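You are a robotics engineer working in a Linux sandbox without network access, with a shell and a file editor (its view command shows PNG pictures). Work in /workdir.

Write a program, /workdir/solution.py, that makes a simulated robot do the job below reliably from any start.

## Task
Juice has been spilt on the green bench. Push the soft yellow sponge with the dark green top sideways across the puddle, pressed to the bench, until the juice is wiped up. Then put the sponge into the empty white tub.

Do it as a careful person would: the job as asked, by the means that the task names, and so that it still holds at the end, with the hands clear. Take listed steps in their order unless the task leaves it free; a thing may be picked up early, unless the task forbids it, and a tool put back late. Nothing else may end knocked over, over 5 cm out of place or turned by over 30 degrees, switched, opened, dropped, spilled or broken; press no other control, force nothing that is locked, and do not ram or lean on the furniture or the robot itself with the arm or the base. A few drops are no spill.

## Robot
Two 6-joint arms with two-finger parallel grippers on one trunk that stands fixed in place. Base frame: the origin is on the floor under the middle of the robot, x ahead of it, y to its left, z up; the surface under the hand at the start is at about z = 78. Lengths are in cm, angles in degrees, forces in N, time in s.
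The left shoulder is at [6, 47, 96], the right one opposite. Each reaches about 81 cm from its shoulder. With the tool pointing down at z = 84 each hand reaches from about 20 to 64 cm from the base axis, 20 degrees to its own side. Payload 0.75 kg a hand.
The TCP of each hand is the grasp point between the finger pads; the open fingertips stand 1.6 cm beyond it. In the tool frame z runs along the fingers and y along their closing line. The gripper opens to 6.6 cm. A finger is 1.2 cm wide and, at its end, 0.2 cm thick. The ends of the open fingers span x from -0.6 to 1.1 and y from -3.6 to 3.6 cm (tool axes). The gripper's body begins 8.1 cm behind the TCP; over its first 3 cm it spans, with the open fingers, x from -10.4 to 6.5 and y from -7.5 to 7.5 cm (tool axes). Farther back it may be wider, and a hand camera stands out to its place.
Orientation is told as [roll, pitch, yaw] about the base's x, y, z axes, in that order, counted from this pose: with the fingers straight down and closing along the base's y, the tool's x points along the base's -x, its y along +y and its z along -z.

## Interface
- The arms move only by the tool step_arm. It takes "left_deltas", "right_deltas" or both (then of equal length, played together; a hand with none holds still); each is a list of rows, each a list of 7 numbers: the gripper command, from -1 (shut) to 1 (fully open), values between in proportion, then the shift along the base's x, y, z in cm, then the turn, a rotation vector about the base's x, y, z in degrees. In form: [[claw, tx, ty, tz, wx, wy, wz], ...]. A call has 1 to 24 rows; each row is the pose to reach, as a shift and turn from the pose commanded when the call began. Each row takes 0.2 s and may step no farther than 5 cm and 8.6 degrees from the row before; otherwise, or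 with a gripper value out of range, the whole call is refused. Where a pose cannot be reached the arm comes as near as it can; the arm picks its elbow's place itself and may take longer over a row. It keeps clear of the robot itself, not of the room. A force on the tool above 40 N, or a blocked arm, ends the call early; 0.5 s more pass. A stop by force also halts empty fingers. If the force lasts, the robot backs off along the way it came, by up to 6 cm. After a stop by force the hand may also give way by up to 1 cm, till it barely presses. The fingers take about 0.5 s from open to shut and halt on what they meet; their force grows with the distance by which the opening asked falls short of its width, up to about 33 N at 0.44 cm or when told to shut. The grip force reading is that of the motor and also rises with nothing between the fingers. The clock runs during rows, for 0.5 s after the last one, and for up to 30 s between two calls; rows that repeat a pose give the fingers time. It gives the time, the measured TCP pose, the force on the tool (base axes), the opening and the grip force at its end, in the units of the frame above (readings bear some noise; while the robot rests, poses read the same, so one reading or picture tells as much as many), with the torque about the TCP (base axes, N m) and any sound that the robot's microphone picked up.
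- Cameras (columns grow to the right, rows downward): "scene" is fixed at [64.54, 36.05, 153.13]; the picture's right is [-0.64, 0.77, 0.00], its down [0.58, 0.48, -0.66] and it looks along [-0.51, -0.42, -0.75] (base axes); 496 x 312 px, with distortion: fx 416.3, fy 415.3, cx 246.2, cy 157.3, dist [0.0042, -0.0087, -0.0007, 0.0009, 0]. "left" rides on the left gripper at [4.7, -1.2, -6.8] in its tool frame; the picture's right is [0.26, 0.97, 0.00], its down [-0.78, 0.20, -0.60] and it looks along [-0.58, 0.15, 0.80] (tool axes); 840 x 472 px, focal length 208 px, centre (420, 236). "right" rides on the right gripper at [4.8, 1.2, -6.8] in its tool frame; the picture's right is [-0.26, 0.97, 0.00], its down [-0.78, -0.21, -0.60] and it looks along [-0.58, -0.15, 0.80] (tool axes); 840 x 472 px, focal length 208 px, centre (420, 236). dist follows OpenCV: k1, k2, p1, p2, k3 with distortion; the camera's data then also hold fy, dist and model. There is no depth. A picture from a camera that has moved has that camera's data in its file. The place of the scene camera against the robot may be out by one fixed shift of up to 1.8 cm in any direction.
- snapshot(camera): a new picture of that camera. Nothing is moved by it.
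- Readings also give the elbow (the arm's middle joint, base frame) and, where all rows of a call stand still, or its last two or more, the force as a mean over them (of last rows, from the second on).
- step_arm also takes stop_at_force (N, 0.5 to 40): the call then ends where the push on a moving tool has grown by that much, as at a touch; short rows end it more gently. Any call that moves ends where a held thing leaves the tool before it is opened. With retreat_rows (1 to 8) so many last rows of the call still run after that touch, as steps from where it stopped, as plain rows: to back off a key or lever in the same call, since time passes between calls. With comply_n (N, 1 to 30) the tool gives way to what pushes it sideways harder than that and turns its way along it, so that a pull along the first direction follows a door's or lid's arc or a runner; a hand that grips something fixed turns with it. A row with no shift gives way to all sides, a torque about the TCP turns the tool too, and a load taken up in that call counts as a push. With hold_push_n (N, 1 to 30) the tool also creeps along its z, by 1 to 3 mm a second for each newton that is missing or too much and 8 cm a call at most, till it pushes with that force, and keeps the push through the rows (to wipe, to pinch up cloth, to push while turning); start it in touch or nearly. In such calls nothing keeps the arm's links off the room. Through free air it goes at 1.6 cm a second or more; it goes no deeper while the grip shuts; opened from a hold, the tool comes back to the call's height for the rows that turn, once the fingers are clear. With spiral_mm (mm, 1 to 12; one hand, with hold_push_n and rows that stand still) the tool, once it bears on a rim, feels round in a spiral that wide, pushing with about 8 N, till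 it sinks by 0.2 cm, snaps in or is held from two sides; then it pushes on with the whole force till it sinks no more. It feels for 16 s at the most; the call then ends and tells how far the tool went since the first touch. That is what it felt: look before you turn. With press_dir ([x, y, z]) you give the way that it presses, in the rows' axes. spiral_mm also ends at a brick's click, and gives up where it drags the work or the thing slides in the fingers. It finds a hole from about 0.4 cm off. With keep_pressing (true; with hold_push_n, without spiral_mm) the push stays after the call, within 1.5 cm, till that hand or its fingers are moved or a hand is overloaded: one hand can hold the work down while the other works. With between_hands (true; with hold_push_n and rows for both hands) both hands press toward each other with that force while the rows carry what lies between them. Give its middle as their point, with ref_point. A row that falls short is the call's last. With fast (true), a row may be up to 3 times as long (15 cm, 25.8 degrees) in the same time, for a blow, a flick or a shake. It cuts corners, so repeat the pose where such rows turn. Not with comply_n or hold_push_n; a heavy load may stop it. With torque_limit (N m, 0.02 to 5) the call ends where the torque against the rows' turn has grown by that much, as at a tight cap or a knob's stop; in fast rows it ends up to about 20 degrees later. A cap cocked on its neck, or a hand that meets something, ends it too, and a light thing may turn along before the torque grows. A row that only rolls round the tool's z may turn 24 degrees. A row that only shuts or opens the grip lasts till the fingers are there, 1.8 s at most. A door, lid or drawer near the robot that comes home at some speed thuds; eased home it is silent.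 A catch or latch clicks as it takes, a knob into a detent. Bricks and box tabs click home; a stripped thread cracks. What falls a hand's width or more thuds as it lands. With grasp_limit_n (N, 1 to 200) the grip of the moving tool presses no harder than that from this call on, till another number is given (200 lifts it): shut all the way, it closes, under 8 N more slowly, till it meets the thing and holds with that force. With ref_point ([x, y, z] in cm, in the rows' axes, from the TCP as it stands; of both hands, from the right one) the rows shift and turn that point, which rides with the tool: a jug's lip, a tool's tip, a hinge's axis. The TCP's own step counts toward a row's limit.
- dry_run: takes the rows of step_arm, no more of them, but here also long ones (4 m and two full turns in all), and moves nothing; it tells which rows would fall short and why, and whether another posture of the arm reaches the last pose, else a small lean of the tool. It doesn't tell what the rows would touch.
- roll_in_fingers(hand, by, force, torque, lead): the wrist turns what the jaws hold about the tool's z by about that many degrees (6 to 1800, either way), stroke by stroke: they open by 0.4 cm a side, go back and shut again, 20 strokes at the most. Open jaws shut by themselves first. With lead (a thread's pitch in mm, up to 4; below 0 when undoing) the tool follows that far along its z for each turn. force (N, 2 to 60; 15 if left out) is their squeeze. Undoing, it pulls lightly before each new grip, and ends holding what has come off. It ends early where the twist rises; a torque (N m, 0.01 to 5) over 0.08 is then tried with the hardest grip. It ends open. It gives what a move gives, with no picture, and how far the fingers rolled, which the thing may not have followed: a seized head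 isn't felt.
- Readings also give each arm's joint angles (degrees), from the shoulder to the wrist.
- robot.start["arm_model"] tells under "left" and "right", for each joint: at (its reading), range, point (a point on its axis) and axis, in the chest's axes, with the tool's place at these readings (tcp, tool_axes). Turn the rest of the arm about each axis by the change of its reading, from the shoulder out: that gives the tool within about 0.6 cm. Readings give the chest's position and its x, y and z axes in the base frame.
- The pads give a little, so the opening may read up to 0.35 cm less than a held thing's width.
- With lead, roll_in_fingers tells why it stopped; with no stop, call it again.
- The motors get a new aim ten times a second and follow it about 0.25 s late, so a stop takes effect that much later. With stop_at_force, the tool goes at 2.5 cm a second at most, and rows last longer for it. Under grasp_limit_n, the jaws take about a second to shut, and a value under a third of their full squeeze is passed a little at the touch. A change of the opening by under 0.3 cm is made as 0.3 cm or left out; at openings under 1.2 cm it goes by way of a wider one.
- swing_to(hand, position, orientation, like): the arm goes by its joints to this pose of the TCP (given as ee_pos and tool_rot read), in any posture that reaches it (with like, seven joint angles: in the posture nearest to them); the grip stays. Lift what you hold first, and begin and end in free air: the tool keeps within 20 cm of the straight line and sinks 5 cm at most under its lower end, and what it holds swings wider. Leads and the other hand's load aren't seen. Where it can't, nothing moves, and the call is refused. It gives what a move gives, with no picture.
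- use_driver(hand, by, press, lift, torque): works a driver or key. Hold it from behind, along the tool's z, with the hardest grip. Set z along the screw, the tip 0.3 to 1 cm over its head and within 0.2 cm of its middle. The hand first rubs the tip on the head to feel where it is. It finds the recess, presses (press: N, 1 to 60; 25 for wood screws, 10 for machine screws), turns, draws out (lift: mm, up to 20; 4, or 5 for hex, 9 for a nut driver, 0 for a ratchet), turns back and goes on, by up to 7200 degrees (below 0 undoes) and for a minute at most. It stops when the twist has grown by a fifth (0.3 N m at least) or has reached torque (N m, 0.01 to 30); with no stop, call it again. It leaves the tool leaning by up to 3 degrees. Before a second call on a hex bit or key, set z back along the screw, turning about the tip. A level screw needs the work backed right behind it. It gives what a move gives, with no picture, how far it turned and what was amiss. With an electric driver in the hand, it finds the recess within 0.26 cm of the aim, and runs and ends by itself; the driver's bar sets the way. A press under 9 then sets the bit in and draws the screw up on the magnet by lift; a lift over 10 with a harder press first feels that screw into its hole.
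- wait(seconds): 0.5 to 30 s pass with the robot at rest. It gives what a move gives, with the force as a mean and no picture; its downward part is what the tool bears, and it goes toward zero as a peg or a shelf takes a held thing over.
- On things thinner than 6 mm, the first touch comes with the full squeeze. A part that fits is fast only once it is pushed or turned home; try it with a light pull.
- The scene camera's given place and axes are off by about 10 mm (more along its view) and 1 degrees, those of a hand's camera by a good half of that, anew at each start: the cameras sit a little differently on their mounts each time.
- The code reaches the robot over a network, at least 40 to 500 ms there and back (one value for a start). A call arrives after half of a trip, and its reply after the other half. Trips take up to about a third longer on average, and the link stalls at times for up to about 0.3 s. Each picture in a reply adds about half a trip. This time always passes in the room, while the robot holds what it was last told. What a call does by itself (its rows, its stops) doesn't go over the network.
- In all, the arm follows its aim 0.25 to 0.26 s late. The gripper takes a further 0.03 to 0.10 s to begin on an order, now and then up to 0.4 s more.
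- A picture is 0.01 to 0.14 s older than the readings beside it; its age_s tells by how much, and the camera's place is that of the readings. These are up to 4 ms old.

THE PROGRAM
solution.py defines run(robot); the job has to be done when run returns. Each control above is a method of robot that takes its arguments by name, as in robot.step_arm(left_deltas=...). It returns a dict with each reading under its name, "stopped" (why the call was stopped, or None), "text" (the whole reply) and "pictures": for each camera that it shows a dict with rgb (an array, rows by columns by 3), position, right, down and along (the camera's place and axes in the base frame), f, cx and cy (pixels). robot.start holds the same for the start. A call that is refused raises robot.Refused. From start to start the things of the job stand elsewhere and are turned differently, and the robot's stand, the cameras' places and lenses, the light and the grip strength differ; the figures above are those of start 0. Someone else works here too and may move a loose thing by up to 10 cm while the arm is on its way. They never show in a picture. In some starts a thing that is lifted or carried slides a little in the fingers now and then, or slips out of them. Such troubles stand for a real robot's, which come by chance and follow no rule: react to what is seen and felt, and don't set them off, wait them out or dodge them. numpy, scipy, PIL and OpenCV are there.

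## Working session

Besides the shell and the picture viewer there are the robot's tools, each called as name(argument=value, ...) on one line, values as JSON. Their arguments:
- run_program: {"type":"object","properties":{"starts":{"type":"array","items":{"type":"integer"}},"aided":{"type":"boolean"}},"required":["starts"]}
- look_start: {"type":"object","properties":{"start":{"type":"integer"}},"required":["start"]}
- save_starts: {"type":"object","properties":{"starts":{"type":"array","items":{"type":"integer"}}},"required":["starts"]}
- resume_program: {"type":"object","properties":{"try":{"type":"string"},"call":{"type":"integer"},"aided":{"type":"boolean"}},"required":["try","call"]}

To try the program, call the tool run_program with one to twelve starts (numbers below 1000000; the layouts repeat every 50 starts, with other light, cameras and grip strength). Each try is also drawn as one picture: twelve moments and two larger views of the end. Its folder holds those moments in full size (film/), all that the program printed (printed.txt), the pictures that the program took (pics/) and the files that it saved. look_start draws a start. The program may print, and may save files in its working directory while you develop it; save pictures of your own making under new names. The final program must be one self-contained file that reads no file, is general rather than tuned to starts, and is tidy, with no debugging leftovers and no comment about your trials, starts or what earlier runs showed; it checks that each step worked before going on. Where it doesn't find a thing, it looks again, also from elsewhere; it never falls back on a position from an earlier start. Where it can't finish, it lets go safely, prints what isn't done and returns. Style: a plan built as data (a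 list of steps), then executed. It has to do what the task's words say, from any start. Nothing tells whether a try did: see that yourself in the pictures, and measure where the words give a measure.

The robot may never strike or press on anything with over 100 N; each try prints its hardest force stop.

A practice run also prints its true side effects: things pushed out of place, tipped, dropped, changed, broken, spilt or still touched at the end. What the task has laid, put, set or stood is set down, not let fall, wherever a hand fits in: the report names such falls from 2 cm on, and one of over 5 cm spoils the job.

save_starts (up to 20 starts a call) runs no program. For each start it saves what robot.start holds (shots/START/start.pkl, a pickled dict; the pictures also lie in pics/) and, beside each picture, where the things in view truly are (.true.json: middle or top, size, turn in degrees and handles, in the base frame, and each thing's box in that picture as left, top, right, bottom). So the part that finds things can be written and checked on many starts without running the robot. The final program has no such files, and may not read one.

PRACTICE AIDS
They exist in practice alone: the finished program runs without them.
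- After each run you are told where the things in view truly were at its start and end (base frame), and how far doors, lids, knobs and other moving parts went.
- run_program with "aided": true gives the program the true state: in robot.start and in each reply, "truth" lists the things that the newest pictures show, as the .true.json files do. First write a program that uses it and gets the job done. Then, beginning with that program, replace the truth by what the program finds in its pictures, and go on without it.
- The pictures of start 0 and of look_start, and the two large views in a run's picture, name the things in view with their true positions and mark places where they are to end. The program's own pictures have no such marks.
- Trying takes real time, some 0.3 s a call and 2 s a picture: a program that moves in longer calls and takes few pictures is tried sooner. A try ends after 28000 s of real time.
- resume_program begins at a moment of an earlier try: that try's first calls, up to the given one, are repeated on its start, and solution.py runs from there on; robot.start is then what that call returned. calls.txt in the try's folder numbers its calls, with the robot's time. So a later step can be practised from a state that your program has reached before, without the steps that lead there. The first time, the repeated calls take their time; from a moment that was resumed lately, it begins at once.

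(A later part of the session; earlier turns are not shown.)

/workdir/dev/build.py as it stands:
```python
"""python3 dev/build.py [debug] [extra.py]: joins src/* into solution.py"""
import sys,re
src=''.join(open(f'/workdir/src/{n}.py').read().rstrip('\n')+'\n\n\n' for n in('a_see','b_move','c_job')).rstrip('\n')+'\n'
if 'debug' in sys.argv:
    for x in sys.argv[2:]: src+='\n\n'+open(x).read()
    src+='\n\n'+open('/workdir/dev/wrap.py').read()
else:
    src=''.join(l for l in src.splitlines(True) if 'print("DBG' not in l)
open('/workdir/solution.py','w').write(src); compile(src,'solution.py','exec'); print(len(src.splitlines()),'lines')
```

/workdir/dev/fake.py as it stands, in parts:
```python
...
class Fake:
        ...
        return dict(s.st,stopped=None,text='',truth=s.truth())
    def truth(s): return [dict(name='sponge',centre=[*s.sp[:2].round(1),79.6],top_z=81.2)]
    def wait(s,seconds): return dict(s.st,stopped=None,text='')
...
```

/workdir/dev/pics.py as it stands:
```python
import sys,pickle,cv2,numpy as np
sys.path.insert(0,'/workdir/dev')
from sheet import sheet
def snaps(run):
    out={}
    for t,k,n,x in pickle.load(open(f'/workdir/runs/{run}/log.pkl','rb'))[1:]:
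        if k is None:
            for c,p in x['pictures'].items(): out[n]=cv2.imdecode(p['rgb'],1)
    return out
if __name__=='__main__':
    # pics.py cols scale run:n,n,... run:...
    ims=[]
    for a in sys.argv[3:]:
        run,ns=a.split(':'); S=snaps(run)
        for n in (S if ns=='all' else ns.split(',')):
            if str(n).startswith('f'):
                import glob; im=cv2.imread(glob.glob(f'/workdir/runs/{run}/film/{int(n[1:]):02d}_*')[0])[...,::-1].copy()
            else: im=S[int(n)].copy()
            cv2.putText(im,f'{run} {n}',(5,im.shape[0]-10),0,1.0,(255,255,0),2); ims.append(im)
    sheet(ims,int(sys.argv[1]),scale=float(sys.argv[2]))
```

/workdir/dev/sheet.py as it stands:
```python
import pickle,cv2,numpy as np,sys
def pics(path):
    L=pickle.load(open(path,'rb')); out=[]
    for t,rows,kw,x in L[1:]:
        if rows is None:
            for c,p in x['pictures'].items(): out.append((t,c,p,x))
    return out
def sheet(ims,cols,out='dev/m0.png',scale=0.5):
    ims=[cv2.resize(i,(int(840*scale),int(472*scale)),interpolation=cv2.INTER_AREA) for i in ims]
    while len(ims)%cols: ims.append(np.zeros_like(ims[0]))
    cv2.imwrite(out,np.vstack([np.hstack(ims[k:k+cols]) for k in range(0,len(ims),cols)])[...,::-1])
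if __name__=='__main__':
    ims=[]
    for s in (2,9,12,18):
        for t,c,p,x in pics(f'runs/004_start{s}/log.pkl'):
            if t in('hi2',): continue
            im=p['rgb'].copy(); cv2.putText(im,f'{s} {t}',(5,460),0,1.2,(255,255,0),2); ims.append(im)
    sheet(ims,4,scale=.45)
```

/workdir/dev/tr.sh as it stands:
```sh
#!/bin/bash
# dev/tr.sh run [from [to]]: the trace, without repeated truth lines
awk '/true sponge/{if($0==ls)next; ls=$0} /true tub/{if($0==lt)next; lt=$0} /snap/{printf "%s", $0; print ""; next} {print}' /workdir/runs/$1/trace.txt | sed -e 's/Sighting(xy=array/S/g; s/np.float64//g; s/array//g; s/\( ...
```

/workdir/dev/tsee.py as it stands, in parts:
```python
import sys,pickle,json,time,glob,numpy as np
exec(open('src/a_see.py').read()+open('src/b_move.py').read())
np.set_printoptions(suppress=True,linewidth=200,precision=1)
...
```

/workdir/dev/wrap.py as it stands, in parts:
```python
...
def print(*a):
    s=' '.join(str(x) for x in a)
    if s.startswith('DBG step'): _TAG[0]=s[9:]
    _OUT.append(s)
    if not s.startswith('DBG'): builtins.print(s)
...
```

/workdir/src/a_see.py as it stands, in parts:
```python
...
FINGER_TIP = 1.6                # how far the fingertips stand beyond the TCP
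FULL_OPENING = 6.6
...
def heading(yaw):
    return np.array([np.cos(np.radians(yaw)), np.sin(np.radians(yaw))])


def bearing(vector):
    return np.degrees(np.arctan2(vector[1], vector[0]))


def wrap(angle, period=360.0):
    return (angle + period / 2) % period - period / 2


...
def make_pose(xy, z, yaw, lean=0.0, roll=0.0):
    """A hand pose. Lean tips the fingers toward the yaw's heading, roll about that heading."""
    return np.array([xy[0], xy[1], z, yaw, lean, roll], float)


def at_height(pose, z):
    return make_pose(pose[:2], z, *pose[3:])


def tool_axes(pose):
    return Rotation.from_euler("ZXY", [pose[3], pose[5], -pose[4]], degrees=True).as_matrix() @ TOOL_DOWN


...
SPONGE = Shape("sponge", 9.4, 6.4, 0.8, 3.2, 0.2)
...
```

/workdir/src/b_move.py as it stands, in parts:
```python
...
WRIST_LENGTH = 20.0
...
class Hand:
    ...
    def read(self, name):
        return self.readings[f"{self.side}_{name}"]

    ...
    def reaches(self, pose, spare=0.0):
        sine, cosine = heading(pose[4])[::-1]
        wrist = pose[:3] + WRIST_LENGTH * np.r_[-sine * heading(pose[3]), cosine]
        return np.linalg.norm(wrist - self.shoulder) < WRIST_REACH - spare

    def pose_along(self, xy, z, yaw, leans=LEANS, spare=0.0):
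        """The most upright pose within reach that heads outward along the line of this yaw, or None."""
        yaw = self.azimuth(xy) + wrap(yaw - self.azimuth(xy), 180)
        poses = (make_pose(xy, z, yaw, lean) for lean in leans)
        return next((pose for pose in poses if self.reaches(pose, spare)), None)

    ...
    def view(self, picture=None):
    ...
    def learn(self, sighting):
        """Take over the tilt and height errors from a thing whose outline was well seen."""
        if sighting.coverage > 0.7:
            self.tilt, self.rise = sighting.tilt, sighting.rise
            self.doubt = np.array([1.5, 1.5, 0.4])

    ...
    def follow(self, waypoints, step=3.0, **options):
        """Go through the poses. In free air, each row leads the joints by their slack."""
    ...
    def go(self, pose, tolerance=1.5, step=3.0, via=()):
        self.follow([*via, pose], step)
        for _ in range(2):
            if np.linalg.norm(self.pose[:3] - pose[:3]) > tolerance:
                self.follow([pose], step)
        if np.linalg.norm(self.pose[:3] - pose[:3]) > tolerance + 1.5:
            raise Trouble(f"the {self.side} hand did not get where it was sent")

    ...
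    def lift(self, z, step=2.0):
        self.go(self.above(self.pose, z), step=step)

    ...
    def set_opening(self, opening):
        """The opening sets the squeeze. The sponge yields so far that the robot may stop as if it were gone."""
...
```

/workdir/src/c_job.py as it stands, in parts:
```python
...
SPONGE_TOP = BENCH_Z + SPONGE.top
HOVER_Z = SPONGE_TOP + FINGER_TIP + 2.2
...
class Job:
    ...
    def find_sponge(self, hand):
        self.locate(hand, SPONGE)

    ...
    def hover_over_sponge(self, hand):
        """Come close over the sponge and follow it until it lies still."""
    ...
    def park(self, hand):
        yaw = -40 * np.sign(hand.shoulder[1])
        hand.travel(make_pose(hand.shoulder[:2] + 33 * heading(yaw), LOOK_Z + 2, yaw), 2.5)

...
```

run_program(starts=[0,1,13,18], aided=true)

```text
start 0: the program ran to its end; ended at 49 s after 46 calls; force stops 0; side effects: sponge was laid on the spill, not wiped over it; picture: runs/007_start0/film.png
truly, at the start (base frame, cm): sponge middle [36.5, -14.4, 79.6]; spare tub middle [35.2, 17.9, 80.7], turned 39.0 degrees; rubber stamp middle [54.0, -20.0, 81.9], turned -90.0 degrees; ink pad middle [54.6, -34.0, 78.9], turned 90.0 degrees; ink pad lid middle [62.0, -34.0, 79.5], turned to 180.0 degrees (shut 0.0, open 180.0); hinge lug middle [55.8, 26.1, 80.1], turned -62.0 degrees; hinge lug middle [58.1, 22.4, 80.3], turned -43.0 degrees; hinge lug middle [57.9, 18.1, 79.2], turned -18.0 degrees; hinge lug middle [56.0, 29.5, 80.0], turned 118.0 degrees; hinge lug middle [58.4, 21.5, 79.4], turned 1.0 degrees; hinge lug middle [59.0, 17.7, 79.5], turned 93.0 degrees; hinge lug middle [59.0, 18.1, 79.8], turned 178.0 degrees; turquoise parts tub middle [59.7, 25.8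, 81.7], turned 82.0 degrees; hinge lug middle [59.7, 19.7, 79.8], turned 20.0 degrees; hinge lug middle [58.9, 22.6, 78.6], turned 169.0 degrees; hinge lug middle [55.6, 31.7, 79.9], turned -76.0 degrees
truly, at the end (base frame, cm): sponge middle [32.6, -12.7, 79.6]; spare tub middle [33.3, 23.1, 80.7], turned 35.0 degrees; white paper scrap middle [59.5, 9.5, 78.1], its own corners [[63.5, 8.6, 78.0], [61.4, 13.1, 78.0], [55.5, 10.4, 78.0], [57.6, 5.9, 78.0]], 100% lying open; hinge lug middle [59.0, 17.7, 79.5], turned 93.0 degrees; hinge lug middle [57.9, 18.1, 79.2], turned -18.0 degrees; hinge lug middle [59.0, 18.1, 79.8], turned 178.0 degrees; hinge lug middle [60.6, 17.3, 79.7], turned 99.0 degrees; hinge lug middle [58.4, 21.5, 79.4], turned 1.0 degrees; hinge lug middle [59.7, 19.7, 79.8], turned 20.0 degrees; hinge lug middle [58.1, 22.4, 80.3], turned -43.0 degrees; rubber stamp middle [54.0, -20.0, 81.9], turned -90.0 degrees; hinge lug middle [62.2, 18.5, 78.5], turned 28.0 degrees; hinge lug middle [58.9, 22.6, 78.6], turned 169.0 degrees; hinge lug middle [63.1, 16.8, 78.6], turned 111.0 degrees; hinge lug middle [58.8, 24.7, 79.6], turned -165.0 degrees; turquoise parts tub middle [59.7, 25.8, 81.7], turned 82.0 degrees
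truly, parts that move: ink pad lid turns from 0 (shut) to 180 (open) degrees: 180 at the start, 180 to 180 on the way, 180 at the end
the sponge did not stay under the hand
Traceback (most recent call last):
  File "solution.py", line 890, in run
    try: hover=job.hover_over_sponge(hand)
               ~~~~~~~~~~~~~~~~~~~~~^^^^^^
  File "solution.py", line 681, in hover_over_sponge
    raise Trouble("the sponge did not stay under the hand")
<run_path>.Trouble: the sponge did not stay under the hand

During handling of the above exception, another exception occurred:

Traceback (most recent call last):
  File "solution.py", line 945, in run
    try: _run(p)
         ~~~~^^^
  File "solution.py", line 891, in run
    except Trouble as t: print(t); job.find_sponge(hand); continue
                                   ~~~~~~~~~~~~~~~^^^^^^
  File "solution.py", line 622, in find_sponge
    self.locate(hand, SPONGE)
    ~~~~~~~~~~~^^^^^^^^^^^^^^
  File "solution.py", line 619, in locate
    self.seen[shape] = self.search(hand, shape.name, guesses, lambda: self.sight(hand, shape))
                       ~~~~~~~~~~~^^^^^^^^^^^^^^^^^^^^^^^^^^^^^^^^^^^^^^^^^^^^^^^^^^^^^^^^^^^^
  File "solution.py", line 605, in search
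    hand.travel(hand.pose_to_see(guess))
    ~~~~~~~~~~~^^^^^^^^^^^^^^^^^^^^^^^^^
  File "solution.py", line 465, in travel
    self.go(pose, tolerance, via=[self.above(end, TRAVEL_Z) for end in (here, pose) if far and end[2] < TRAVEL_Z])
    ~~~~~~~^^^^^^^^^^^^^^^^^^^^^^^^^^^^^^^^^^^^^^^^^^^^^^^^^^^^^^^^^^^^^^^^^^^^^^^^^^^^^^^^^^^^^^^^^^^^^^^^^^^^^^^
  File "solution.py", line 449, in go
    raise Trouble(f"the {self.side} hand did not get where it was sent")
<run_path>.Trouble: the right hand did not get where it was sent

start 1: the program ran to its end; ended at 58 s after 63 calls; force stops 0; side effects: sponge is still touched; sponge was laid on the spill, not wiped over it; picture: runs/007_start1/film.png
truly, at the start (base frame, cm): sponge middle [41.4, -21.3, 79.6]; spare tub middle [36.4, 27.6, 80.7], turned -106.0 degrees; hinge lug middle [54.2, 19.4, 79.8], turned 56.0 degrees; hinge lug middle [54.8, 25.5, 79.2], turned 116.0 degrees; hinge lug middle [54.2, 21.0, 79.4], turned -39.0 degrees; hinge lug middle [55.8, 26.1, 80.1], turned -62.0 degrees; hinge lug middle [54.7, 27.3, 78.6], turned -112.0 degrees; hinge lug middle [54.2, 30.0, 79.7], turned 165.0 degrees; hinge lug middle [55.7, 22.9, 79.2], turned 125.0 degrees; hinge lug middle [56.0, 29.5, 80.0], turned 118.0 degrees; hinge lug middle [55.8, 20.7, 79.2], turned 178.0 degrees; hinge lug middle [58.1, 22.5, 80.3], turned -43.0 degrees; hinge lug middle [56.8, 25.2, 78.5], turned -178.0 degrees; hinge lug middle [56.5, 28.0, 78.6], turned 100.0 degrees; turquoise parts tub middle [59.7, 25.8, 81.7], turned 82.0 degrees; hinge lug middle [58.4, 21.6, 79.4], turned 1.0 degrees
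truly, at the end (base frame, cm): sponge middle [44.8, -2.4, 100.5]; spare tub middle [36.4, 27.6, 80.7], turned -106.0 degrees; rubber stamp middle [54.0, -20.0, 81.9], turned -90.0 degrees; hinge lug middle [54.8, 25.5, 79.2], turned 116.0 degrees; hinge lug middle [54.2, 19.4, 79.8], turned 56.0 degrees; hinge lug middle [54.2, 21.0, 79.4], turned -39.0 degrees; hinge lug middle [54.7, 27.3, 78.6], turned -112.0 degrees; hinge lug middle [55.8, 26.1, 80.1], turned -62.0 degrees; white paper scrap middle [59.5, 9.5, 78.1], its own corners [[63.5, 8.6, 78.0], [61.4, 13.2, 78.0], [55.5, 10.4, 78.0], [57.6, 5.9, 78.0]], 100% lying open; hinge lug middle [54.2, 30.0, 79.7], turned 165.0 degrees; hinge lug middle [56.0, 29.5, 80.0], turned 118.0 degrees; hinge lug middle [55.7, 22.9, 79.2], turned 125.0 degrees; hinge lug middle [55.6, 31.7, 79.9], turned -76.0 degrees; hinge lug middle [56.5, 28.0, 78.6], turned 100.0 degrees; hinge lug middle [55.8, 20.7, 79.2], turned 178.0 degrees; hinge lug middle [56.8, 25.2, 78.5], turned -178.0 degrees
truly, parts that move: ink pad lid turns from 0 (shut) to 180 (open) degrees: 180 at the start, 180 to 180 on the way, 180 at the end
the sponge did not stay under the hand
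Traceback (most recent call last):
  File "solution.py", line 890, in run
    try: hover=job.hover_over_sponge(hand)
               ~~~~~~~~~~~~~~~~~~~~~^^^^^^
  File "solution.py", line 681, in hover_over_sponge
    raise Trouble("the sponge did not stay under the hand")
<run_path>.Trouble: the sponge did not stay under the hand

During handling of the above exception, another exception occurred:

Traceback (most recent call last):
  File "solution.py", line 945, in run
    try: _run(p)
         ~~~~^^^
  File "solution.py", line 891, in run
    except Trouble as t: print(t); job.find_sponge(hand); continue
                                   ~~~~~~~~~~~~~~~^^^^^^
  File "solution.py", line 622, in find_sponge
    self.locate(hand, SPONGE)
    ~~~~~~~~~~~^^^^^^^^^^^^^^
  File "solution.py", line 619, in locate
    self.seen[shape] = self.search(hand, shape.name, guesses, lambda: self.sight(hand, shape))
                       ~~~~~~~~~~~^^^^^^^^^^^^^^^^^^^^^^^^^^^^^^^^^^^^^^^^^^^^^^^^^^^^^^^^^^^^
  File "solution.py", line 615, in search
    raise (OutOfReach if beyond else Trouble)(f"the {name} was not found")
<run_path>.OutOfReach: the sponge was not found

start 13: the program ran to its end; ended at 81 s after 86 calls; force stops 0; side effects: none; picture: runs/007_start13/film.png
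truly, at the start (base frame, cm): sponge middle [32.0, -7.5, 79.6]; spare tub middle [34.3, 19.5, 80.7], turned -69.0 degrees; rubber stamp middle [54.0, -20.0, 81.9], turned -90.0 degrees; ink pad middle [54.6, -34.0, 78.9], turned 90.0 degrees; white paper scrap middle [59.5, 9.5, 78.1], its own corners [[63.5, 8.6, 78.0], [61.4, 13.1, 78.0], [55.5, 10.4, 78.0], [57.6, 5.9, 78.0]], 100% lying open; hinge lug middle [59.0, 17.7, 79.5], turned 93.0 degrees; hinge lug middle [57.9, 18.1, 79.2], turned -18.0 degrees; ink pad lid middle [62.0, -34.0, 79.5], turned to 180.0 degrees (shut 0.0, open 180.0); hinge lug middle [60.6, 17.3, 79.7], turned 99.0 degrees; hinge lug middle [58.1, 22.4, 80.3], turned -43.0 degrees; hinge lug middle [59.0, 18.1, 79.8], turned 178.0 degrees; hinge lug middle [58.4, 21.5, 79.4], turned 1.0 degrees; turquoise parts tub middle [59.7, 25.8, 81.7], turned 82.0 degrees
truly, at the end (base frame, cm): sponge middle [30.1, -14.3, 79.6]; spare tub middle [34.3, 19.5, 80.7], turned -69.0 degrees; rubber stamp middle [54.0, -20.0, 81.9], turned -90.0 degrees; ink pad middle [54.6, -34.0, 78.9], turned 90.0 degrees; white paper scrap middle [59.5, 9.5, 78.1], its own corners [[63.5, 8.6, 78.0], [61.4, 13.1, 78.0], [55.5, 10.4, 78.0], [57.6, 5.9, 78.0]], 100% lying open; ink pad lid middle [62.0, -34.0, 79.5], turned to 180.0 degrees (shut 0.0, open 180.0)
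truly, parts that move: ink pad lid turns from 0 (shut) to 180 (open) degrees: 180 at the start, 180 to 180 on the way, 180 at the end
the sponge did not stay under the hand
the sponge is too far for the left hand
the sponge is too far for the left hand
the sponge is too far for the left hand
the sponge is too far for the left hand
the sponge is too far for the left hand

start 18: the program ran to its end; ended at 145 s after 105 calls; force stops 0; side effects: sponge on the floor; sponge was laid on the spill, not wiped over it; picture: runs/007_start18/film.png
truly, at the start (base frame, cm): sponge middle [28.8, -19.9, 79.6]; spare tub middle [40.2, 17.1, 80.7], turned 95.0 degrees; hinge lug middle [54.2, 19.3, 79.8], turned 56.0 degrees; hinge lug middle [54.2, 21.0, 79.4], turned -39.0 degrees; hinge lug middle [54.8, 25.5, 79.2], turned 116.0 degrees; hinge lug middle [55.7, 22.9, 79.2], turned 125.0 degrees; hinge lug middle [55.8, 20.7, 79.2], turned 178.0 degrees; hinge lug middle [55.8, 26.1, 80.1], turned -62.0 degrees; hinge lug middle [54.7, 27.3, 78.6], turned -112.0 degrees; hinge lug middle [58.1, 22.4, 80.3], turned -43.0 degrees; hinge lug middle [58.4, 21.5, 79.4], turned 1.0 degrees; hinge lug middle [56.8, 25.2, 78.5], turned -178.0 degrees; hinge lug middle [54.2, 30.0, 79.7], turned 165.0 degrees; hinge lug middle [56.0, 29.5, 80.0], turned 118.0 degrees; hinge lug middle [59.0, 18.1, 79.8], turned 178.0 degrees; hinge lug middle [59.7, 19.7, 79.8], turned 20.0 degrees
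truly, at the end (base frame, cm): spare tub middle [40.2, 17.1, 80.7], turned 95.0 degrees; rubber stamp middle [54.0, -20.0, 81.9], turned -90.0 degrees; white paper scrap middle [59.5, 9.5, 78.1], its own corners [[63.5, 8.6, 78.0], [61.4, 13.1, 78.0], [55.5, 10.4, 78.0], [57.6, 5.9, 78.0]], 100% lying open; hinge lug middle [54.2, 19.3, 79.8], turned 56.0 degrees; hinge lug middle [54.8, 25.5, 79.2], turned 116.0 degrees; hinge lug middle [54.2, 21.0, 79.4], turned -39.0 degrees; hinge lug middle [54.7, 27.3, 78.6], turned -112.0 degrees; hinge lug middle [55.8, 26.1, 80.1], turned -62.0 degrees; hinge lug middle [60.6, 17.3, 79.7], turned 99.0 degrees; hinge lug middle [54.2, 30.0, 79.7], turned 165.0 degrees; hinge lug middle [59.0, 18.1, 79.8], turned 178.0 degrees; hinge lug middle [56.0, 29.5, 80.0], turned 118.0 degrees; hinge lug middle [55.8, 20.7, 79.2], turned 178.0 degrees; hinge lug middle [55.7, 22.9, 79.2], turned 125.0 degrees; hinge lug middle [55.6, 31.7, 79.9], turned -76.0 degrees; hinge lug middle [56.5, 28.0, 78.6], turned 100.0 degrees
truly, parts that move: ink pad lid turns from 0 (shut) to 180 (open) degrees: 180 at the start, 180 to 180 on the way, 180 at the end
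the sponge is too far for the right hand
Traceback (most recent call last):
  File "solution.py", line 890, in run
    try: hover=job.hover_over_sponge(hand)
               ~~~~~~~~~~~~~~~~~~~~~^^^^^^
  File "solution.py", line 673, in hover_over_sponge
    raise OutOfReach(f"the sponge is too far for the {hand.side} hand")
<run_path>.OutOfReach: the sponge is too far for the right hand

During handling of the above exception, another exception occurred:

Traceback (most recent call last):
  File "solution.py", line 945, in run
    try: _run(p)
         ~~~~^^^
  File "solution.py", line 891, in run
    except Trouble as t: print(t); job.find_sponge(hand); continue
                                   ~~~~~~~~~~~~~~~^^^^^^
  File "solution.py", line 622, in find_sponge
    self.locate(hand, SPONGE)
    ~~~~~~~~~~~^^^^^^^^^^^^^^
  File "solution.py", line 619, in locate
    self.seen[shape] = self.search(hand, shape.name, guesses, lambda: self.sight(hand, shape))
                       ~~~~~~~~~~~^^^^^^^^^^^^^^^^^^^^^^^^^^^^^^^^^^^^^^^^^^^^^^^^^^^^^^^^^^^^
  File "solution.py", line 615, in search
    raise (OutOfReach if beyond else Trouble)(f"the {name} was not found")
<run_path>.Trouble: the sponge was not found
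```

```bash
cd /workdir; for d in runs/007_*; do echo $d; grep -E "DBG E|Trace|Error" $d/trace.txt | cut -c7- | sed 's/ 0.0 0.0)/)/g; s/|0.0 0.0//g; s/|-0.0 0.0//g'; done
```

```text
runs/007_start0
v0 out+0.8 (0.78 -0.74 21)(0.76 -0.03 20)(0.55 0.89 17)(-0.06 0.96 14)(-0.45 1.01 10|0.4 0.0)(-0.95 0.75 0|1.0 0.1)(-1.17 1.51 0|1.1 0.0) cov 0.78 off -0.19 dyaw 0 rise 0.03 yel 0
v0 out-0.9 (0.99 -1.08 22|-1.2 6.0)(0.48 1.13 20|-0.8 3.6)(0.59 0.98 17|-0.8 3.4)(-0.14 0.83 14|0.1 3.2)(-0.35 0.77 10|0.4 2.9)(-1.04 0.66 0|1.0 1.7)(-1.01 0.98 1|0.9 1.3) cov 0.83 off -0.09 dyaw 1 rise 1.22 yel 5
v1 out+0.9 (0.49 -1.62 19|-1.7 0.0)(0.78 0.41 17|-1.7 0.0)(-0.12 0.81 13|-1.7 0.0)(-1.09 1.02 0|-1.7 0.0)(-1.17 1.49 0|-1.7 0.0) cov 0.33 off 6.61 dyaw -78 rise 0.35 yel 574
ack (most recent call last):
ack (most recent call last):
runs/007_start1
v0 out+0.1 (0.76 -1.59 22)(0.77 0.42 19)(0.60 0.82 17)(-0.08 1.20 14|0.2 0.0)(-0.39 1.21 10|0.4 0.0)(-0.92 0.59 0|0.9 0.7)(-1.12 1.04 0|1.2 0.3) cov 0.78 off 0.08 dyaw -3 rise -0.06 yel 0
v0 out+0.2 (0.87 -1.11 22|-1.2 11.3)(0.67 0.44 19|-1.0 9.5)(0.53 0.82 17|-0.7 8.7)(-0.07 1.24 14|-0.0 8.0)(-0.41 1.10 10|0.5 7.6)(-0.95 0.78 0|1.3 6.5)(-1.11 1.24 0|1.5 6.0) cov 0.53 off 2.95 dyaw 89 rise -0.79 yel 673
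ack (most recent call last):
ack (most recent call last):
runs/007_start13
v0 out-0.5 (0.57 -1.25 18)(0.77 0.41 19)(0.72 1.34 17)(-0.16 1.41 14|0.3 0.0)(-0.44 0.88 10|0.6 0.4)(-0.97 0.73 0|1.0 0.2)(-1.00 1.03 1|1.1 0.0) cov 0.78 off -0.06 dyaw 2 rise 0.08 yel 2127
v0 out+0.4 (0.73 -1.08 23)(0.92 -0.60 19)(0.52 0.91 17)(-0.04 0.96 14)(-0.34 0.93 10|0.3 0.0)(-0.92 0.90 0|0.9 0.0)(-1.08 1.39 0|0.9 0.0) cov 0.83 off -0.22 dyaw -1 rise 0.04 yel 2205
v1 out-0.5 (0.72 -2.17 16)(0.93 -0.20 15)(-0.31 2.46 14|0.3 0.7)(-1.26 1.43 0|2.0 3.8)(-1.38 1.49 0|2.1 3.8) None yel 2864
v1 out+0.5 (0.66 -0.82 19)(0.78 -0.04 17)(-0.07 0.94 13)(-1.06 0.82 0|0.9 0.0)(-1.06 1.34 0|0.9 0.0) cov 0.69 off -0.16 dyaw -0 rise 0.05 yel 2287
empty 4.6 4.6 0.1
empty 3.6 3.61 0.0
empty 6.6 6.58 0.1
runs/007_start18
v0 out+0.7 (0.75 -1.25 22)(1.00 0.18 19)(0.54 0.87 17)(-0.19 0.93 14|0.1 0.0)(-0.35 0.88 10|0.3 0.0)(-0.94 1.05 0|0.7 0.0)(-1.11 1.37 0|0.8 0.0) cov 0.81 off -0.39 dyaw 1 rise 0.32 yel 0
v0 out-0.7 (0.71 -1.37 22|-0.7 5.8)(0.91 0.44 19|-0.8 3.8)(0.40 1.08 17|-0.3 2.9)(-0.09 0.79 14|0.3 2.9)(-0.38 0.83 10|0.5 2.5)(-0.98 0.82 0|0.9 1.3)(-1.09 1.28 1|1.0 0.8) cov 0.64 off 0.12 dyaw -2 rise 1.04 yel 902
v1 out+0.6 (0.52 -1.19 19|-2.0 0.0)(1.00 0.78 16|-2.0 0.0)(-0.06 0.71 13|-2.0 0.0)(-1.00 0.90 0|-2.0 0.0)(-1.17 1.43 0|-2.0 0.0) cov 0.39 off -5.02 dyaw -79 rise 0.78 yel 1888
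v1 out-0.7 (0.60 -1.25 19)(0.85 0.74 16)(-0.07 1.08 13)(-1.13 0.85 0|0.6 0.1)(-1.19 1.24 0|0.7 0.0) cov 0.53 off -0.27 dyaw 2 rise 1.22 yel 667
v0 out+0.7 (0.61 -1.33 22)(1.04 0.39 19)(0.59 0.90 17)(-0.04 0.95 14)(-0.50 0.89 10)(-1.01 0.83 0)(-1.21 1.39 0) cov 0.44 off -2.28 dyaw -0 rise -0.23 yel 497
v0 out-0.7 (0.78 -1.22 22)(0.98 0.35 19)(0.45 1.05 17)(-0.15 0.74 14)(-0.41 0.88 10|0.1 0.0)(-0.94 0.86 0|0.4 0.1)(-1.07 1.30 0|0.5 0.0) cov 0.47 off -0.29 dyaw 3 rise 1.14 yel 692
ack (most recent call last):
ack (most recent call last):
```

```bash
cd /workdir && W=170 dev/tr.sh 007_start1 | sed -n '22,48p'; grep -n "snap" runs/007_start1/trace.txt | head -12 | tr '\n' ' '; grep -n "snap" runs/007_start0/trace.txt | head -12| tr '\n' ' '
```

```text
 #16 snap right
DBG E v0 out+0.1 (0.76 -1.59 22|0.0 0.0)(0.77 0.42 19|0.0 0.0)(0.60 0.82 17|0.0 0.0)(-0.08 1.20 14|0.2 0.0)(-0.39 1.21 10|0.4 0.0)(-0.92 0.59 0|0.9 0.7)(-1.12 1.04 0|1.2 
 #17 t18.6 r n4 d[0.45 0.33 4.78] -> [42.46 -21.77 84.17] rot [-3.3 1.5 39.7] F [0.2 1.0 -8.7] w 6.60 g 0.1 
 true sponge [42.0 -21.6 80.5] top 83.0 corners [[36.5 -21.6 80.3] [40.3 -26.9 81.0] [47.6 -21.6 80.7] [43.7 -16.4 79.9]]
 #18 t19.4 r n1 d[0.34 0.12 0.64] -> [42.82 -21.58 84.73] rot [-3.5 0.7 36.8] F [0.2 0.0 -9.6] w 6.60 g 0.0 
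 true sponge [42.3 -21.2 80.8] top 83.5 corners [[36.8 -21.1 80.9] [40.5 -26.4 81.0] [47.8 -21.4 80.6] [44.1 -16.0 80.5]]
 #19 snap right
 true sponge [42.3 -21.2 80.8] top 83.5 corners [[36.8 -21.1 80.9] [40.5 -26.4 81.1] [47.9 -21.3 80.6] [44.1 -16.0 80.5]]
 #20 t20.5 r n1 d[ 0.03 0.49 -0.79] -> [43.29 -20.88 85.78] rot [-0.9 0.9 35.0] F [-13.2 -8.8 0.5] w 6.60 g 0.1 
 true sponge [42.8 -20.4 82.1] top 84.8 corners [[37.3 -20.1 82.2] [40.9 -25.6 82.4] [48.3 -20.7 81.9] [44.8 -15.2 81.7]]
 #21 snap right
 true sponge [42.7 -20.3 81.9] top 84.8 corners [[37.1 -19.9 82.3] [40.5 -25.4 82.0] [48.2 -20.8 81.5] [44.8 -15.2 81.8]]
 #22 t21.5 r n1 d[0.36 0.66 0.32] -> [43.66 -20.22 86.07] rot [2.1 3.7 32.0] F [-13.0 -8.6 0.5] w 6.60 g 0.2 
 true sponge [43.2 -19.7 82.7] top 85.4 corners [[37.7 -19.3 82.8] [41.1 -24.8 83.3] [48.7 -20.1 82.6] [45.3 -14.6 82.2]]
 #23 snap right
 true sponge [43.1 -19.6 82.6] top 85.5 corners [[37.6 -19.1 82.9] [40.9 -24.7 83.0] [48.6 -20.1 82.3] [45.3 -14.5 82.2]]
 #24 t22.8 r n1 d[0.43 0.59 1.59] -> [44.09 -19.71 87.14] rot [5.1 3.5 30.6] F [-11.6 -5.8 -1.5] w 6.60 g 0.1 
 true sponge [43.5 -19.1 83.9] top 86.8 corners [[38.0 -18.3 84.2] [41.1 -24.0 84.4] [49.0 -19.9 83.6] [45.9 -14.1 83.4]]
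 #25 snap right
 true sponge [43.6 -19.1 84.0] top 86.8 corners [[38.1 -18.3 84.2] [41.1 -24.1 84.5] [49.0 -19.9 83.8] [46.0 -14.2 83.4]]
 #26 t23.8 r n1 d[0.41 0.26 1.41] -> [44.52 -19.42 88.72] rot [8.9 4.2 28.3] F [-13.4 -8.5 -2.0] w 6.60 g 0.1 
 true sponge [44.1 -18.7 85.9] top 88.7 corners [[38.6 -17.9 86.1] [41.7 -23.7 86.4] [49.6 -19.5 85.7] [46.5 -13.7 85.4]]
 #27 snap right
 true sponge [43.9 -18.7 85.8] top 88.8 corners [[38.5 -17.6 86.2] [41.3 -23.5 86.2] [49.3 -19.7 85.3] [46.5 -13.8 85.4]]
 #28 t25.5 r n4 d[ 0.61 -1.31 1.18] -> [45.51 -20.64 90.44] rot [34.5 5.1 24.3] F [1.1 1.6 2.8] w 6.60 g 0.0 
 true sponge [45.5 -19.4 89.3] top 92.5 corners [[40.1 -18.3 90.1] [42.7 -24.2 89.3] [50.9 -20.6 88.6] [48.3 -14.6 89.3]]
 #29 t26.9 r n4 d[ 0.01 0.27 -1.69] -> [45.29 -20.38 88.78] rot [31.9 5.4 25.6] F [-5.1 -3.0 3.7] w 6.60 g 0.1 
6:  #2 snap right 12:  #4 snap right 18:  #6 snap right 24:  #8 snap right 48:  #16 snap right 58:  #19 snap right 64:  #21 snap right 70:  #23 snap right 76:  #25 snap right 82:  #27 snap right 106:  #35 snap right 116:  #38 snap right 6:  #2 snap right 12:  #4 snap right 18:  #6 snap right 42:  #14 snap right 52:  #17 snap right 58:  #19 snap right 64:  #21 snap right 88:  #29 snap right 98:  #32 snap right 116:  #38 snap right 132:  #43 snap right 
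```

```bash
cd /workdir && python3 dev/pics.py 3 0.56 007_start1:8,16,19 007_start0:14,17,21 007_start18:f3,f4,f5; W=170 dev/tr.sh 007_start0 | sed -n '17,30p'
```

```text
 true sponge [37.4 -14.0 79.7] top 81.3 corners [[33.5 -10.3 78.4] [35.4 -19.0 78.5] [41.3 -17.7 80.9] [39.4 -9.0 80.9]]
 #13 t15.9 r n2 d[ 0.41 -0. -0.75] -> [37.7 -13.86 81.33] rot [-0.1 1.0 104.2] F [-11.9 -11.1 5.6] w 6.60 g 0.0 
 true sponge [37.5 -14.0 79.6] top 81.2 corners [[33.6 -10.2 78.3] [35.5 -19.0 78.3] [41.4 -17.7 78.3] [39.4 -8.9 78.3]]
 #14 snap right
DBG E v0 out+0.8 (0.78 -0.74 21|0.0 0.0)(0.76 -0.03 20|0.0 0.0)(0.55 0.89 17|0.0 0.0)(-0.06 0.96 14|0.0 0.0)(-0.45 1.01 10|0.4 0.0)(-0.95 0.75 0|1.0 0.1)(-1.17 1.51 0|1.1
 #15 t17.5 r n4 d[0.07 0.11 5. ] -> [37.71 -14.02 84.24] rot [0.4 1.6 104.2] F [-1.1 -1.0 -9.1] w 6.60 g 0.0 
 true sponge [37.1 -14.1 80.5] top 82.9 corners [[33.0 -10.5 79.8] [35.0 -19.3 80.2] [41.3 -17.7 81.1] [39.3 -9.0 80.7]]
 #16 t18.3 r n1 d[-0.88 0.17 0.39] -> [37.26 -13.62 85.09] rot [0.1 0.8 104.3] F [13.4 13.3 -5.2] w 6.60 g 0.1 
 true sponge [36.6 -13.8 81.1] top 83.7 corners [[32.4 -10.2 80.6] [34.4 -18.9 81.1] [40.8 -17.4 81.6] [38.7 -8.7 81.1]]
 #17 snap right
 true sponge [36.5 -13.8 81.1] top 83.7 corners [[32.3 -10.2 80.7] [34.5 -18.9 81.1] [40.8 -17.3 81.5] [38.6 -8.6 81.1]]
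 #18 t19.4 r n1 d[-0.17 0.55 -0.5 ] -> [37.1 -13.13 86.06] rot [1.4 0.6 105.7] F [-11.2 -13.5 0.1] w 6.60 g 0.0 
 true sponge [36.1 -13.2 81.9] top 84.7 corners [[31.8 -9.8 81.9] [34.2 -18.4 82.1] [40.5 -16.7 82.0] [38.0 -8.0 81.7]]
 #19 snap right
```

View /workdir/dev/m0.png

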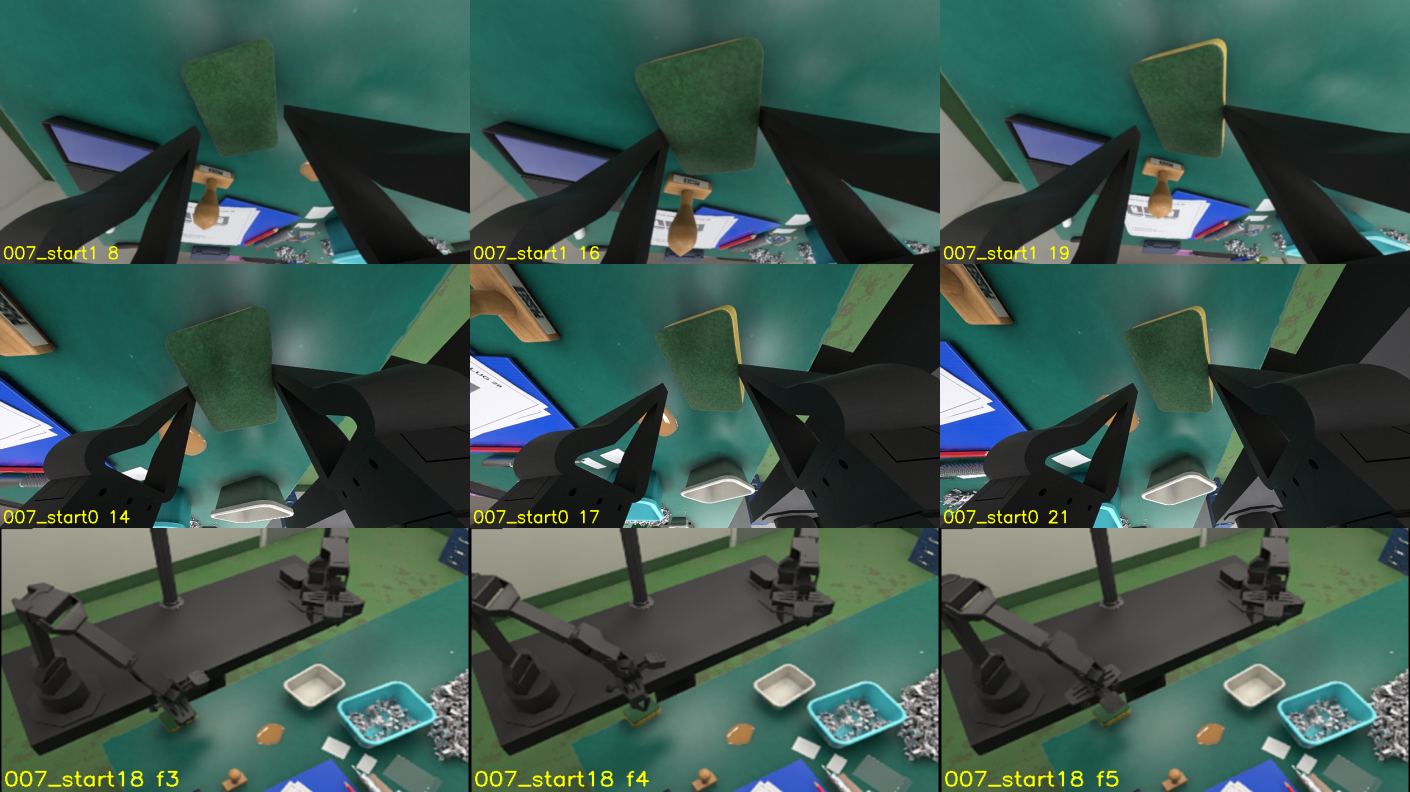

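```bash
cd /workdir && ls runs/007_start1/film; python3 - <<'E'
import cv2,glob,numpy as np,sys
sys.path.insert(0,'dev')
from pics import snaps
S=snaps('007_start1'); ims=[]
for n in (16,19,23,27): ims.append(cv2.resize(S[n][20:320,250:650],(600,450),interpolation=cv2.INTER_CUBIC)[...,::-1])
f=sorted(glob.glob('runs/007_start1/film/*'))
for k in (4,5):
    im=cv2.imread(f[k]); print(im.shape,f[k]); ims.append(cv2.resize(im,(600,450)))
cv2.imwrite('dev/m0.png',np.vstack([np.hstack(ims[k:k+2]) for k in (0,2,4)]))
E
```

```text
00_0s.png
01_6s.png
02_11s.png
03_17s.png
04_23s.png
05_28s.png
06_39s.png
07_44s.png
08_47s.png
09_53s.png
10_58s.png
11_58s.png
(400, 640, 3) runs/007_start1/film/04_23s.png
(400, 640, 3) runs/007_start1/film/05_28s.png
```

View /workdir/dev/m0.png

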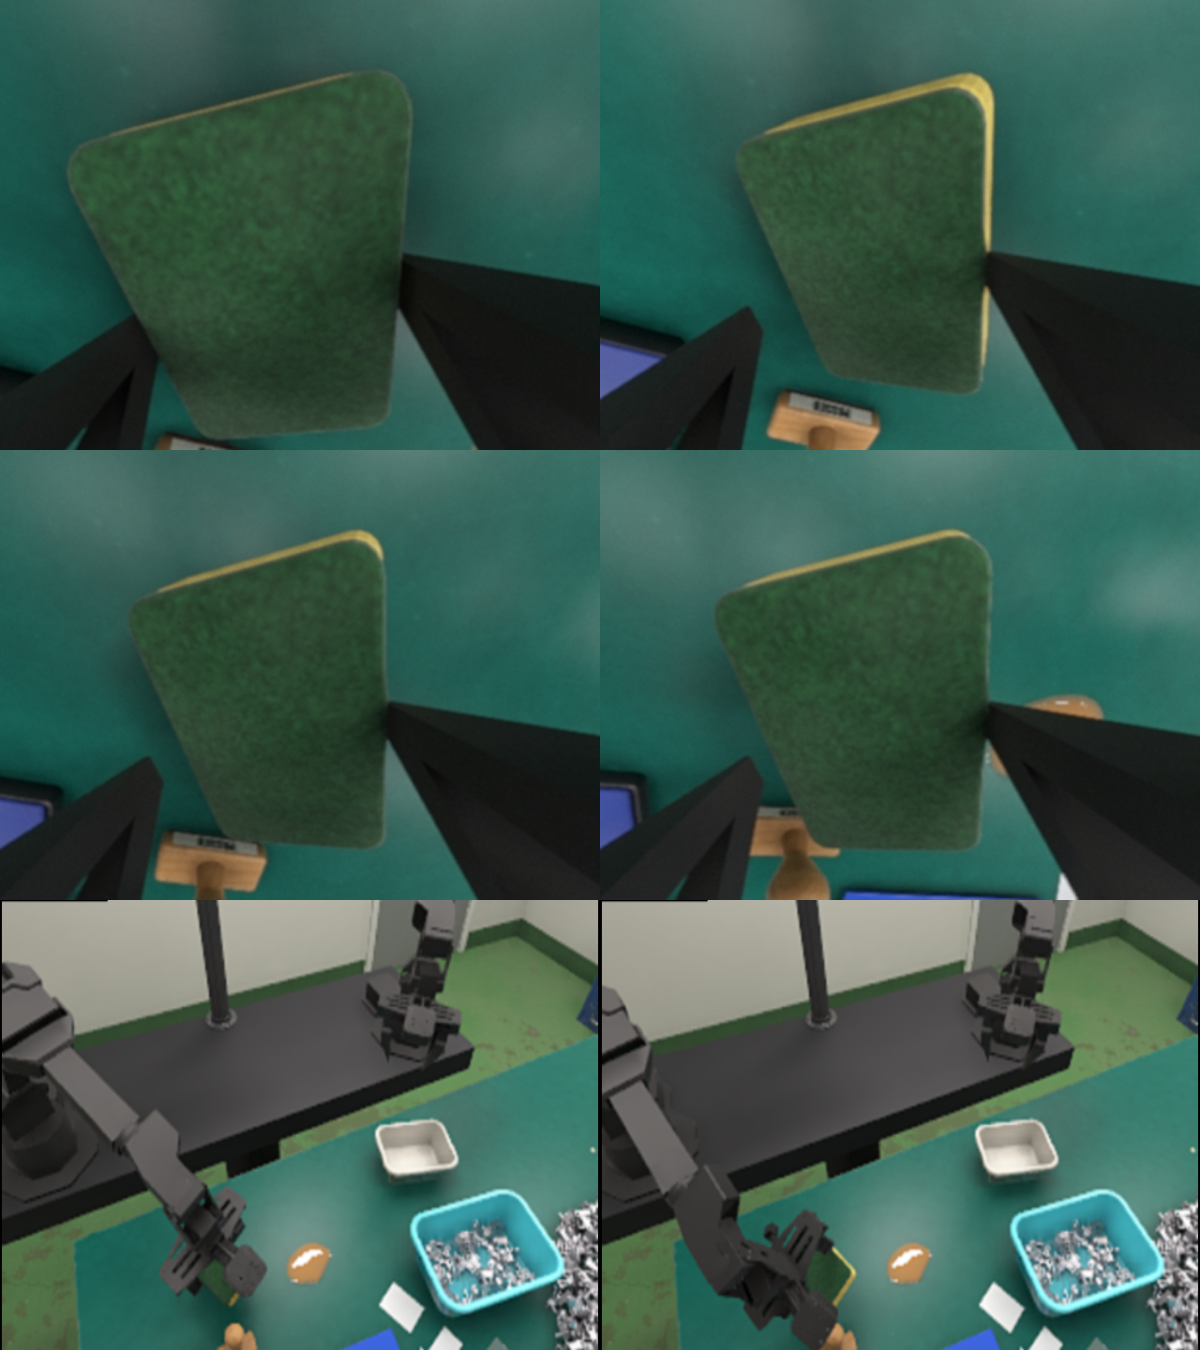

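```bash
cd /workdir && python3 - <<'E'
b=open('src/b_move.py').read()
b=b.replace('''        sine, cosine = heading(pose[4])[::-1]
        wrist = pose[:3] + WRIST_LENGTH * np.r_[-sine * heading(pose[3]), cosine]
''','''        lean, roll = heading(pose[4]), heading(pose[5])
        fingers = np.r_[lean[1] * heading(pose[3]) + lean[0] * roll[1] * heading(pose[3] + 90), -lean[0] * roll[0]]
        wrist = pose[:3] - WRIST_LENGTH * fingers
''')
b=b.replace('''        if sighting.coverage > 0.7:
''','''        change = np.r_[sighting.tilt - self.tilt, sighting.rise - self.rise]
        if sighting.coverage > 0.7 and (np.abs(change) < 2 * self.doubt).all():
''')
b=b.replace("self.doubt = np.array([1.5, 1.5, 0.4])","self.doubt = np.array([1.5, 1.5, 0.3])")
open('src/b_move.py','w').write(b)
E
cat > dev/x_snag.py <<'E'
def run(robot):
    job=Job(robot); hand=job.hands['right']; job.park(job.hands['left'])
    if [t for t in robot.start['truth'] if t['name']=='sponge'][0]['centre'][1]>-10: job.park(hand); hand=job.hands['left']
    job.find_sponge(hand); job.hover_over_sponge(hand); hand.lift(HOVER_Z)
    def true():
        t=[t for t in hand.readings['truth'] if t['name']=='sponge'][0]; cc=np.array(t['corners'])[:,:2]
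        e=max([cc[1]-cc[0]+cc[2]-cc[3],cc[2]-cc[1]+cc[3]-cc[0]],key=np.linalg.norm)
        return np.array(t['centre'][:2]),bearing(e),t['top_z']-81.2
    c,y,_=true(); off=job.seen[SPONGE].xy-c; dy=wrap(job.seen[SPONGE].yaw-y,180)
    for k,w in enumerate((3.6,4.6,None,3.6,4.6,None,3.6,4.6)):
        c0,y,top=true()
        if top>0.3: print('DBG E still hooked'); break
        hover=hand.pose_along(c0+off,HOVER_Z,y+dy,spare=2.5); across=heading(hover[3]+90); side=(1,-1)[k%2]
        def finger_at(gap, depth, roll, side=side):
            pose = make_pose(hover[:2] + side * (SPONGE.width / 2 + gap) * across, SPONGE_TOP - depth, hover[3], hover[4], -side * roll)
            pose[:3] -= tool_axes(pose) @ [0, side * FULL_OPENING / 2, FINGER_TIP]
            return pose
        def state():
            c,_,top=true(); p=hand.pose; return '(z%.1f|%.1f %.1f)'%(p[2],-(c-c0)@across*side,top)
        hand.go(finger_at(0.8,-1.2,20),0.6)
        for p in [(0.8,0.3,18),(0.5,0.9,16),(-0.1,0.9,14),(-0.4,0.9,10),(-1.0,0.9,0),(-1.0,2.3 if w==3.6 else 1.5,0)]: hand.follow([finger_at(*p)],step=0.4)
        o=state(); hand.view()
        if w: hand.set_opening(w); o+=' g%.1f'%hand.read('gripper_force'); hand.set_opening(6.6); o+=state()
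        for z in (83,HOVER_Z): hand.follow([at_height(hand.pose,z)],step=0.7); o+=state()
        if true()[2]>0.3:
            hand.view(); hand.set_opening(5.5); hand.set_opening(6.6); o+=' twitch'+state()
        if true()[2]>0.3:
            for p in [(-1.0,-1.0,0),(-1.0,-1.5,-20),(-1.0,-2.6,-28)]: hand.follow([finger_at(*p)],step=0.7); o+=' roll'+state()
            hand.go(hover); o+=state()
        print('DBG E',k,w,'side',side,o)
E
sed -i "s/top_z=81.2)\]/top_z=81.2,corners=[[*(s.sp[:2]+a*4.5*np.array([np.cos(t),np.sin(t)])+b*3*np.array([-np.sin(t),np.cos(t)])),78] for t in [np.radians(s.sp[2])] for a,b in((1,1),(-1,1),(-1,-1),(1,-1))])]/" dev/fake.py
python3 dev/build.py debug dev/x_snag.py; python3 dev/fake.py 0 13; grep "DBG E" /tmp/trace.txt | head -3
```

```text
947 lines
0 104.39999999999993 [ 36.52 -14.24 102.9 ] [35.2 17.9 39. ]

13 106.29999999999994 [ 32.01  -5.22 -95.1 ] [ 34.3  19.5 -69. ]

DBG E 0 3.6 side 1 (z80.4|0.0 0.0) g9.0(z80.4|1.1 0.0)(z83.0|1.1 0.0)(z85.0|1.1 0.0)
DBG E 1 4.6 side -1 (z81.2|-0.0 0.0) g5.8(z81.2|1.1 0.0)(z83.0|1.1 0.0)(z85.0|1.1 0.0)
DBG E 2 None side 1 (z81.2|0.0 0.0)(z83.0|0.0 0.0)(z85.0|0.0 0.0)
```

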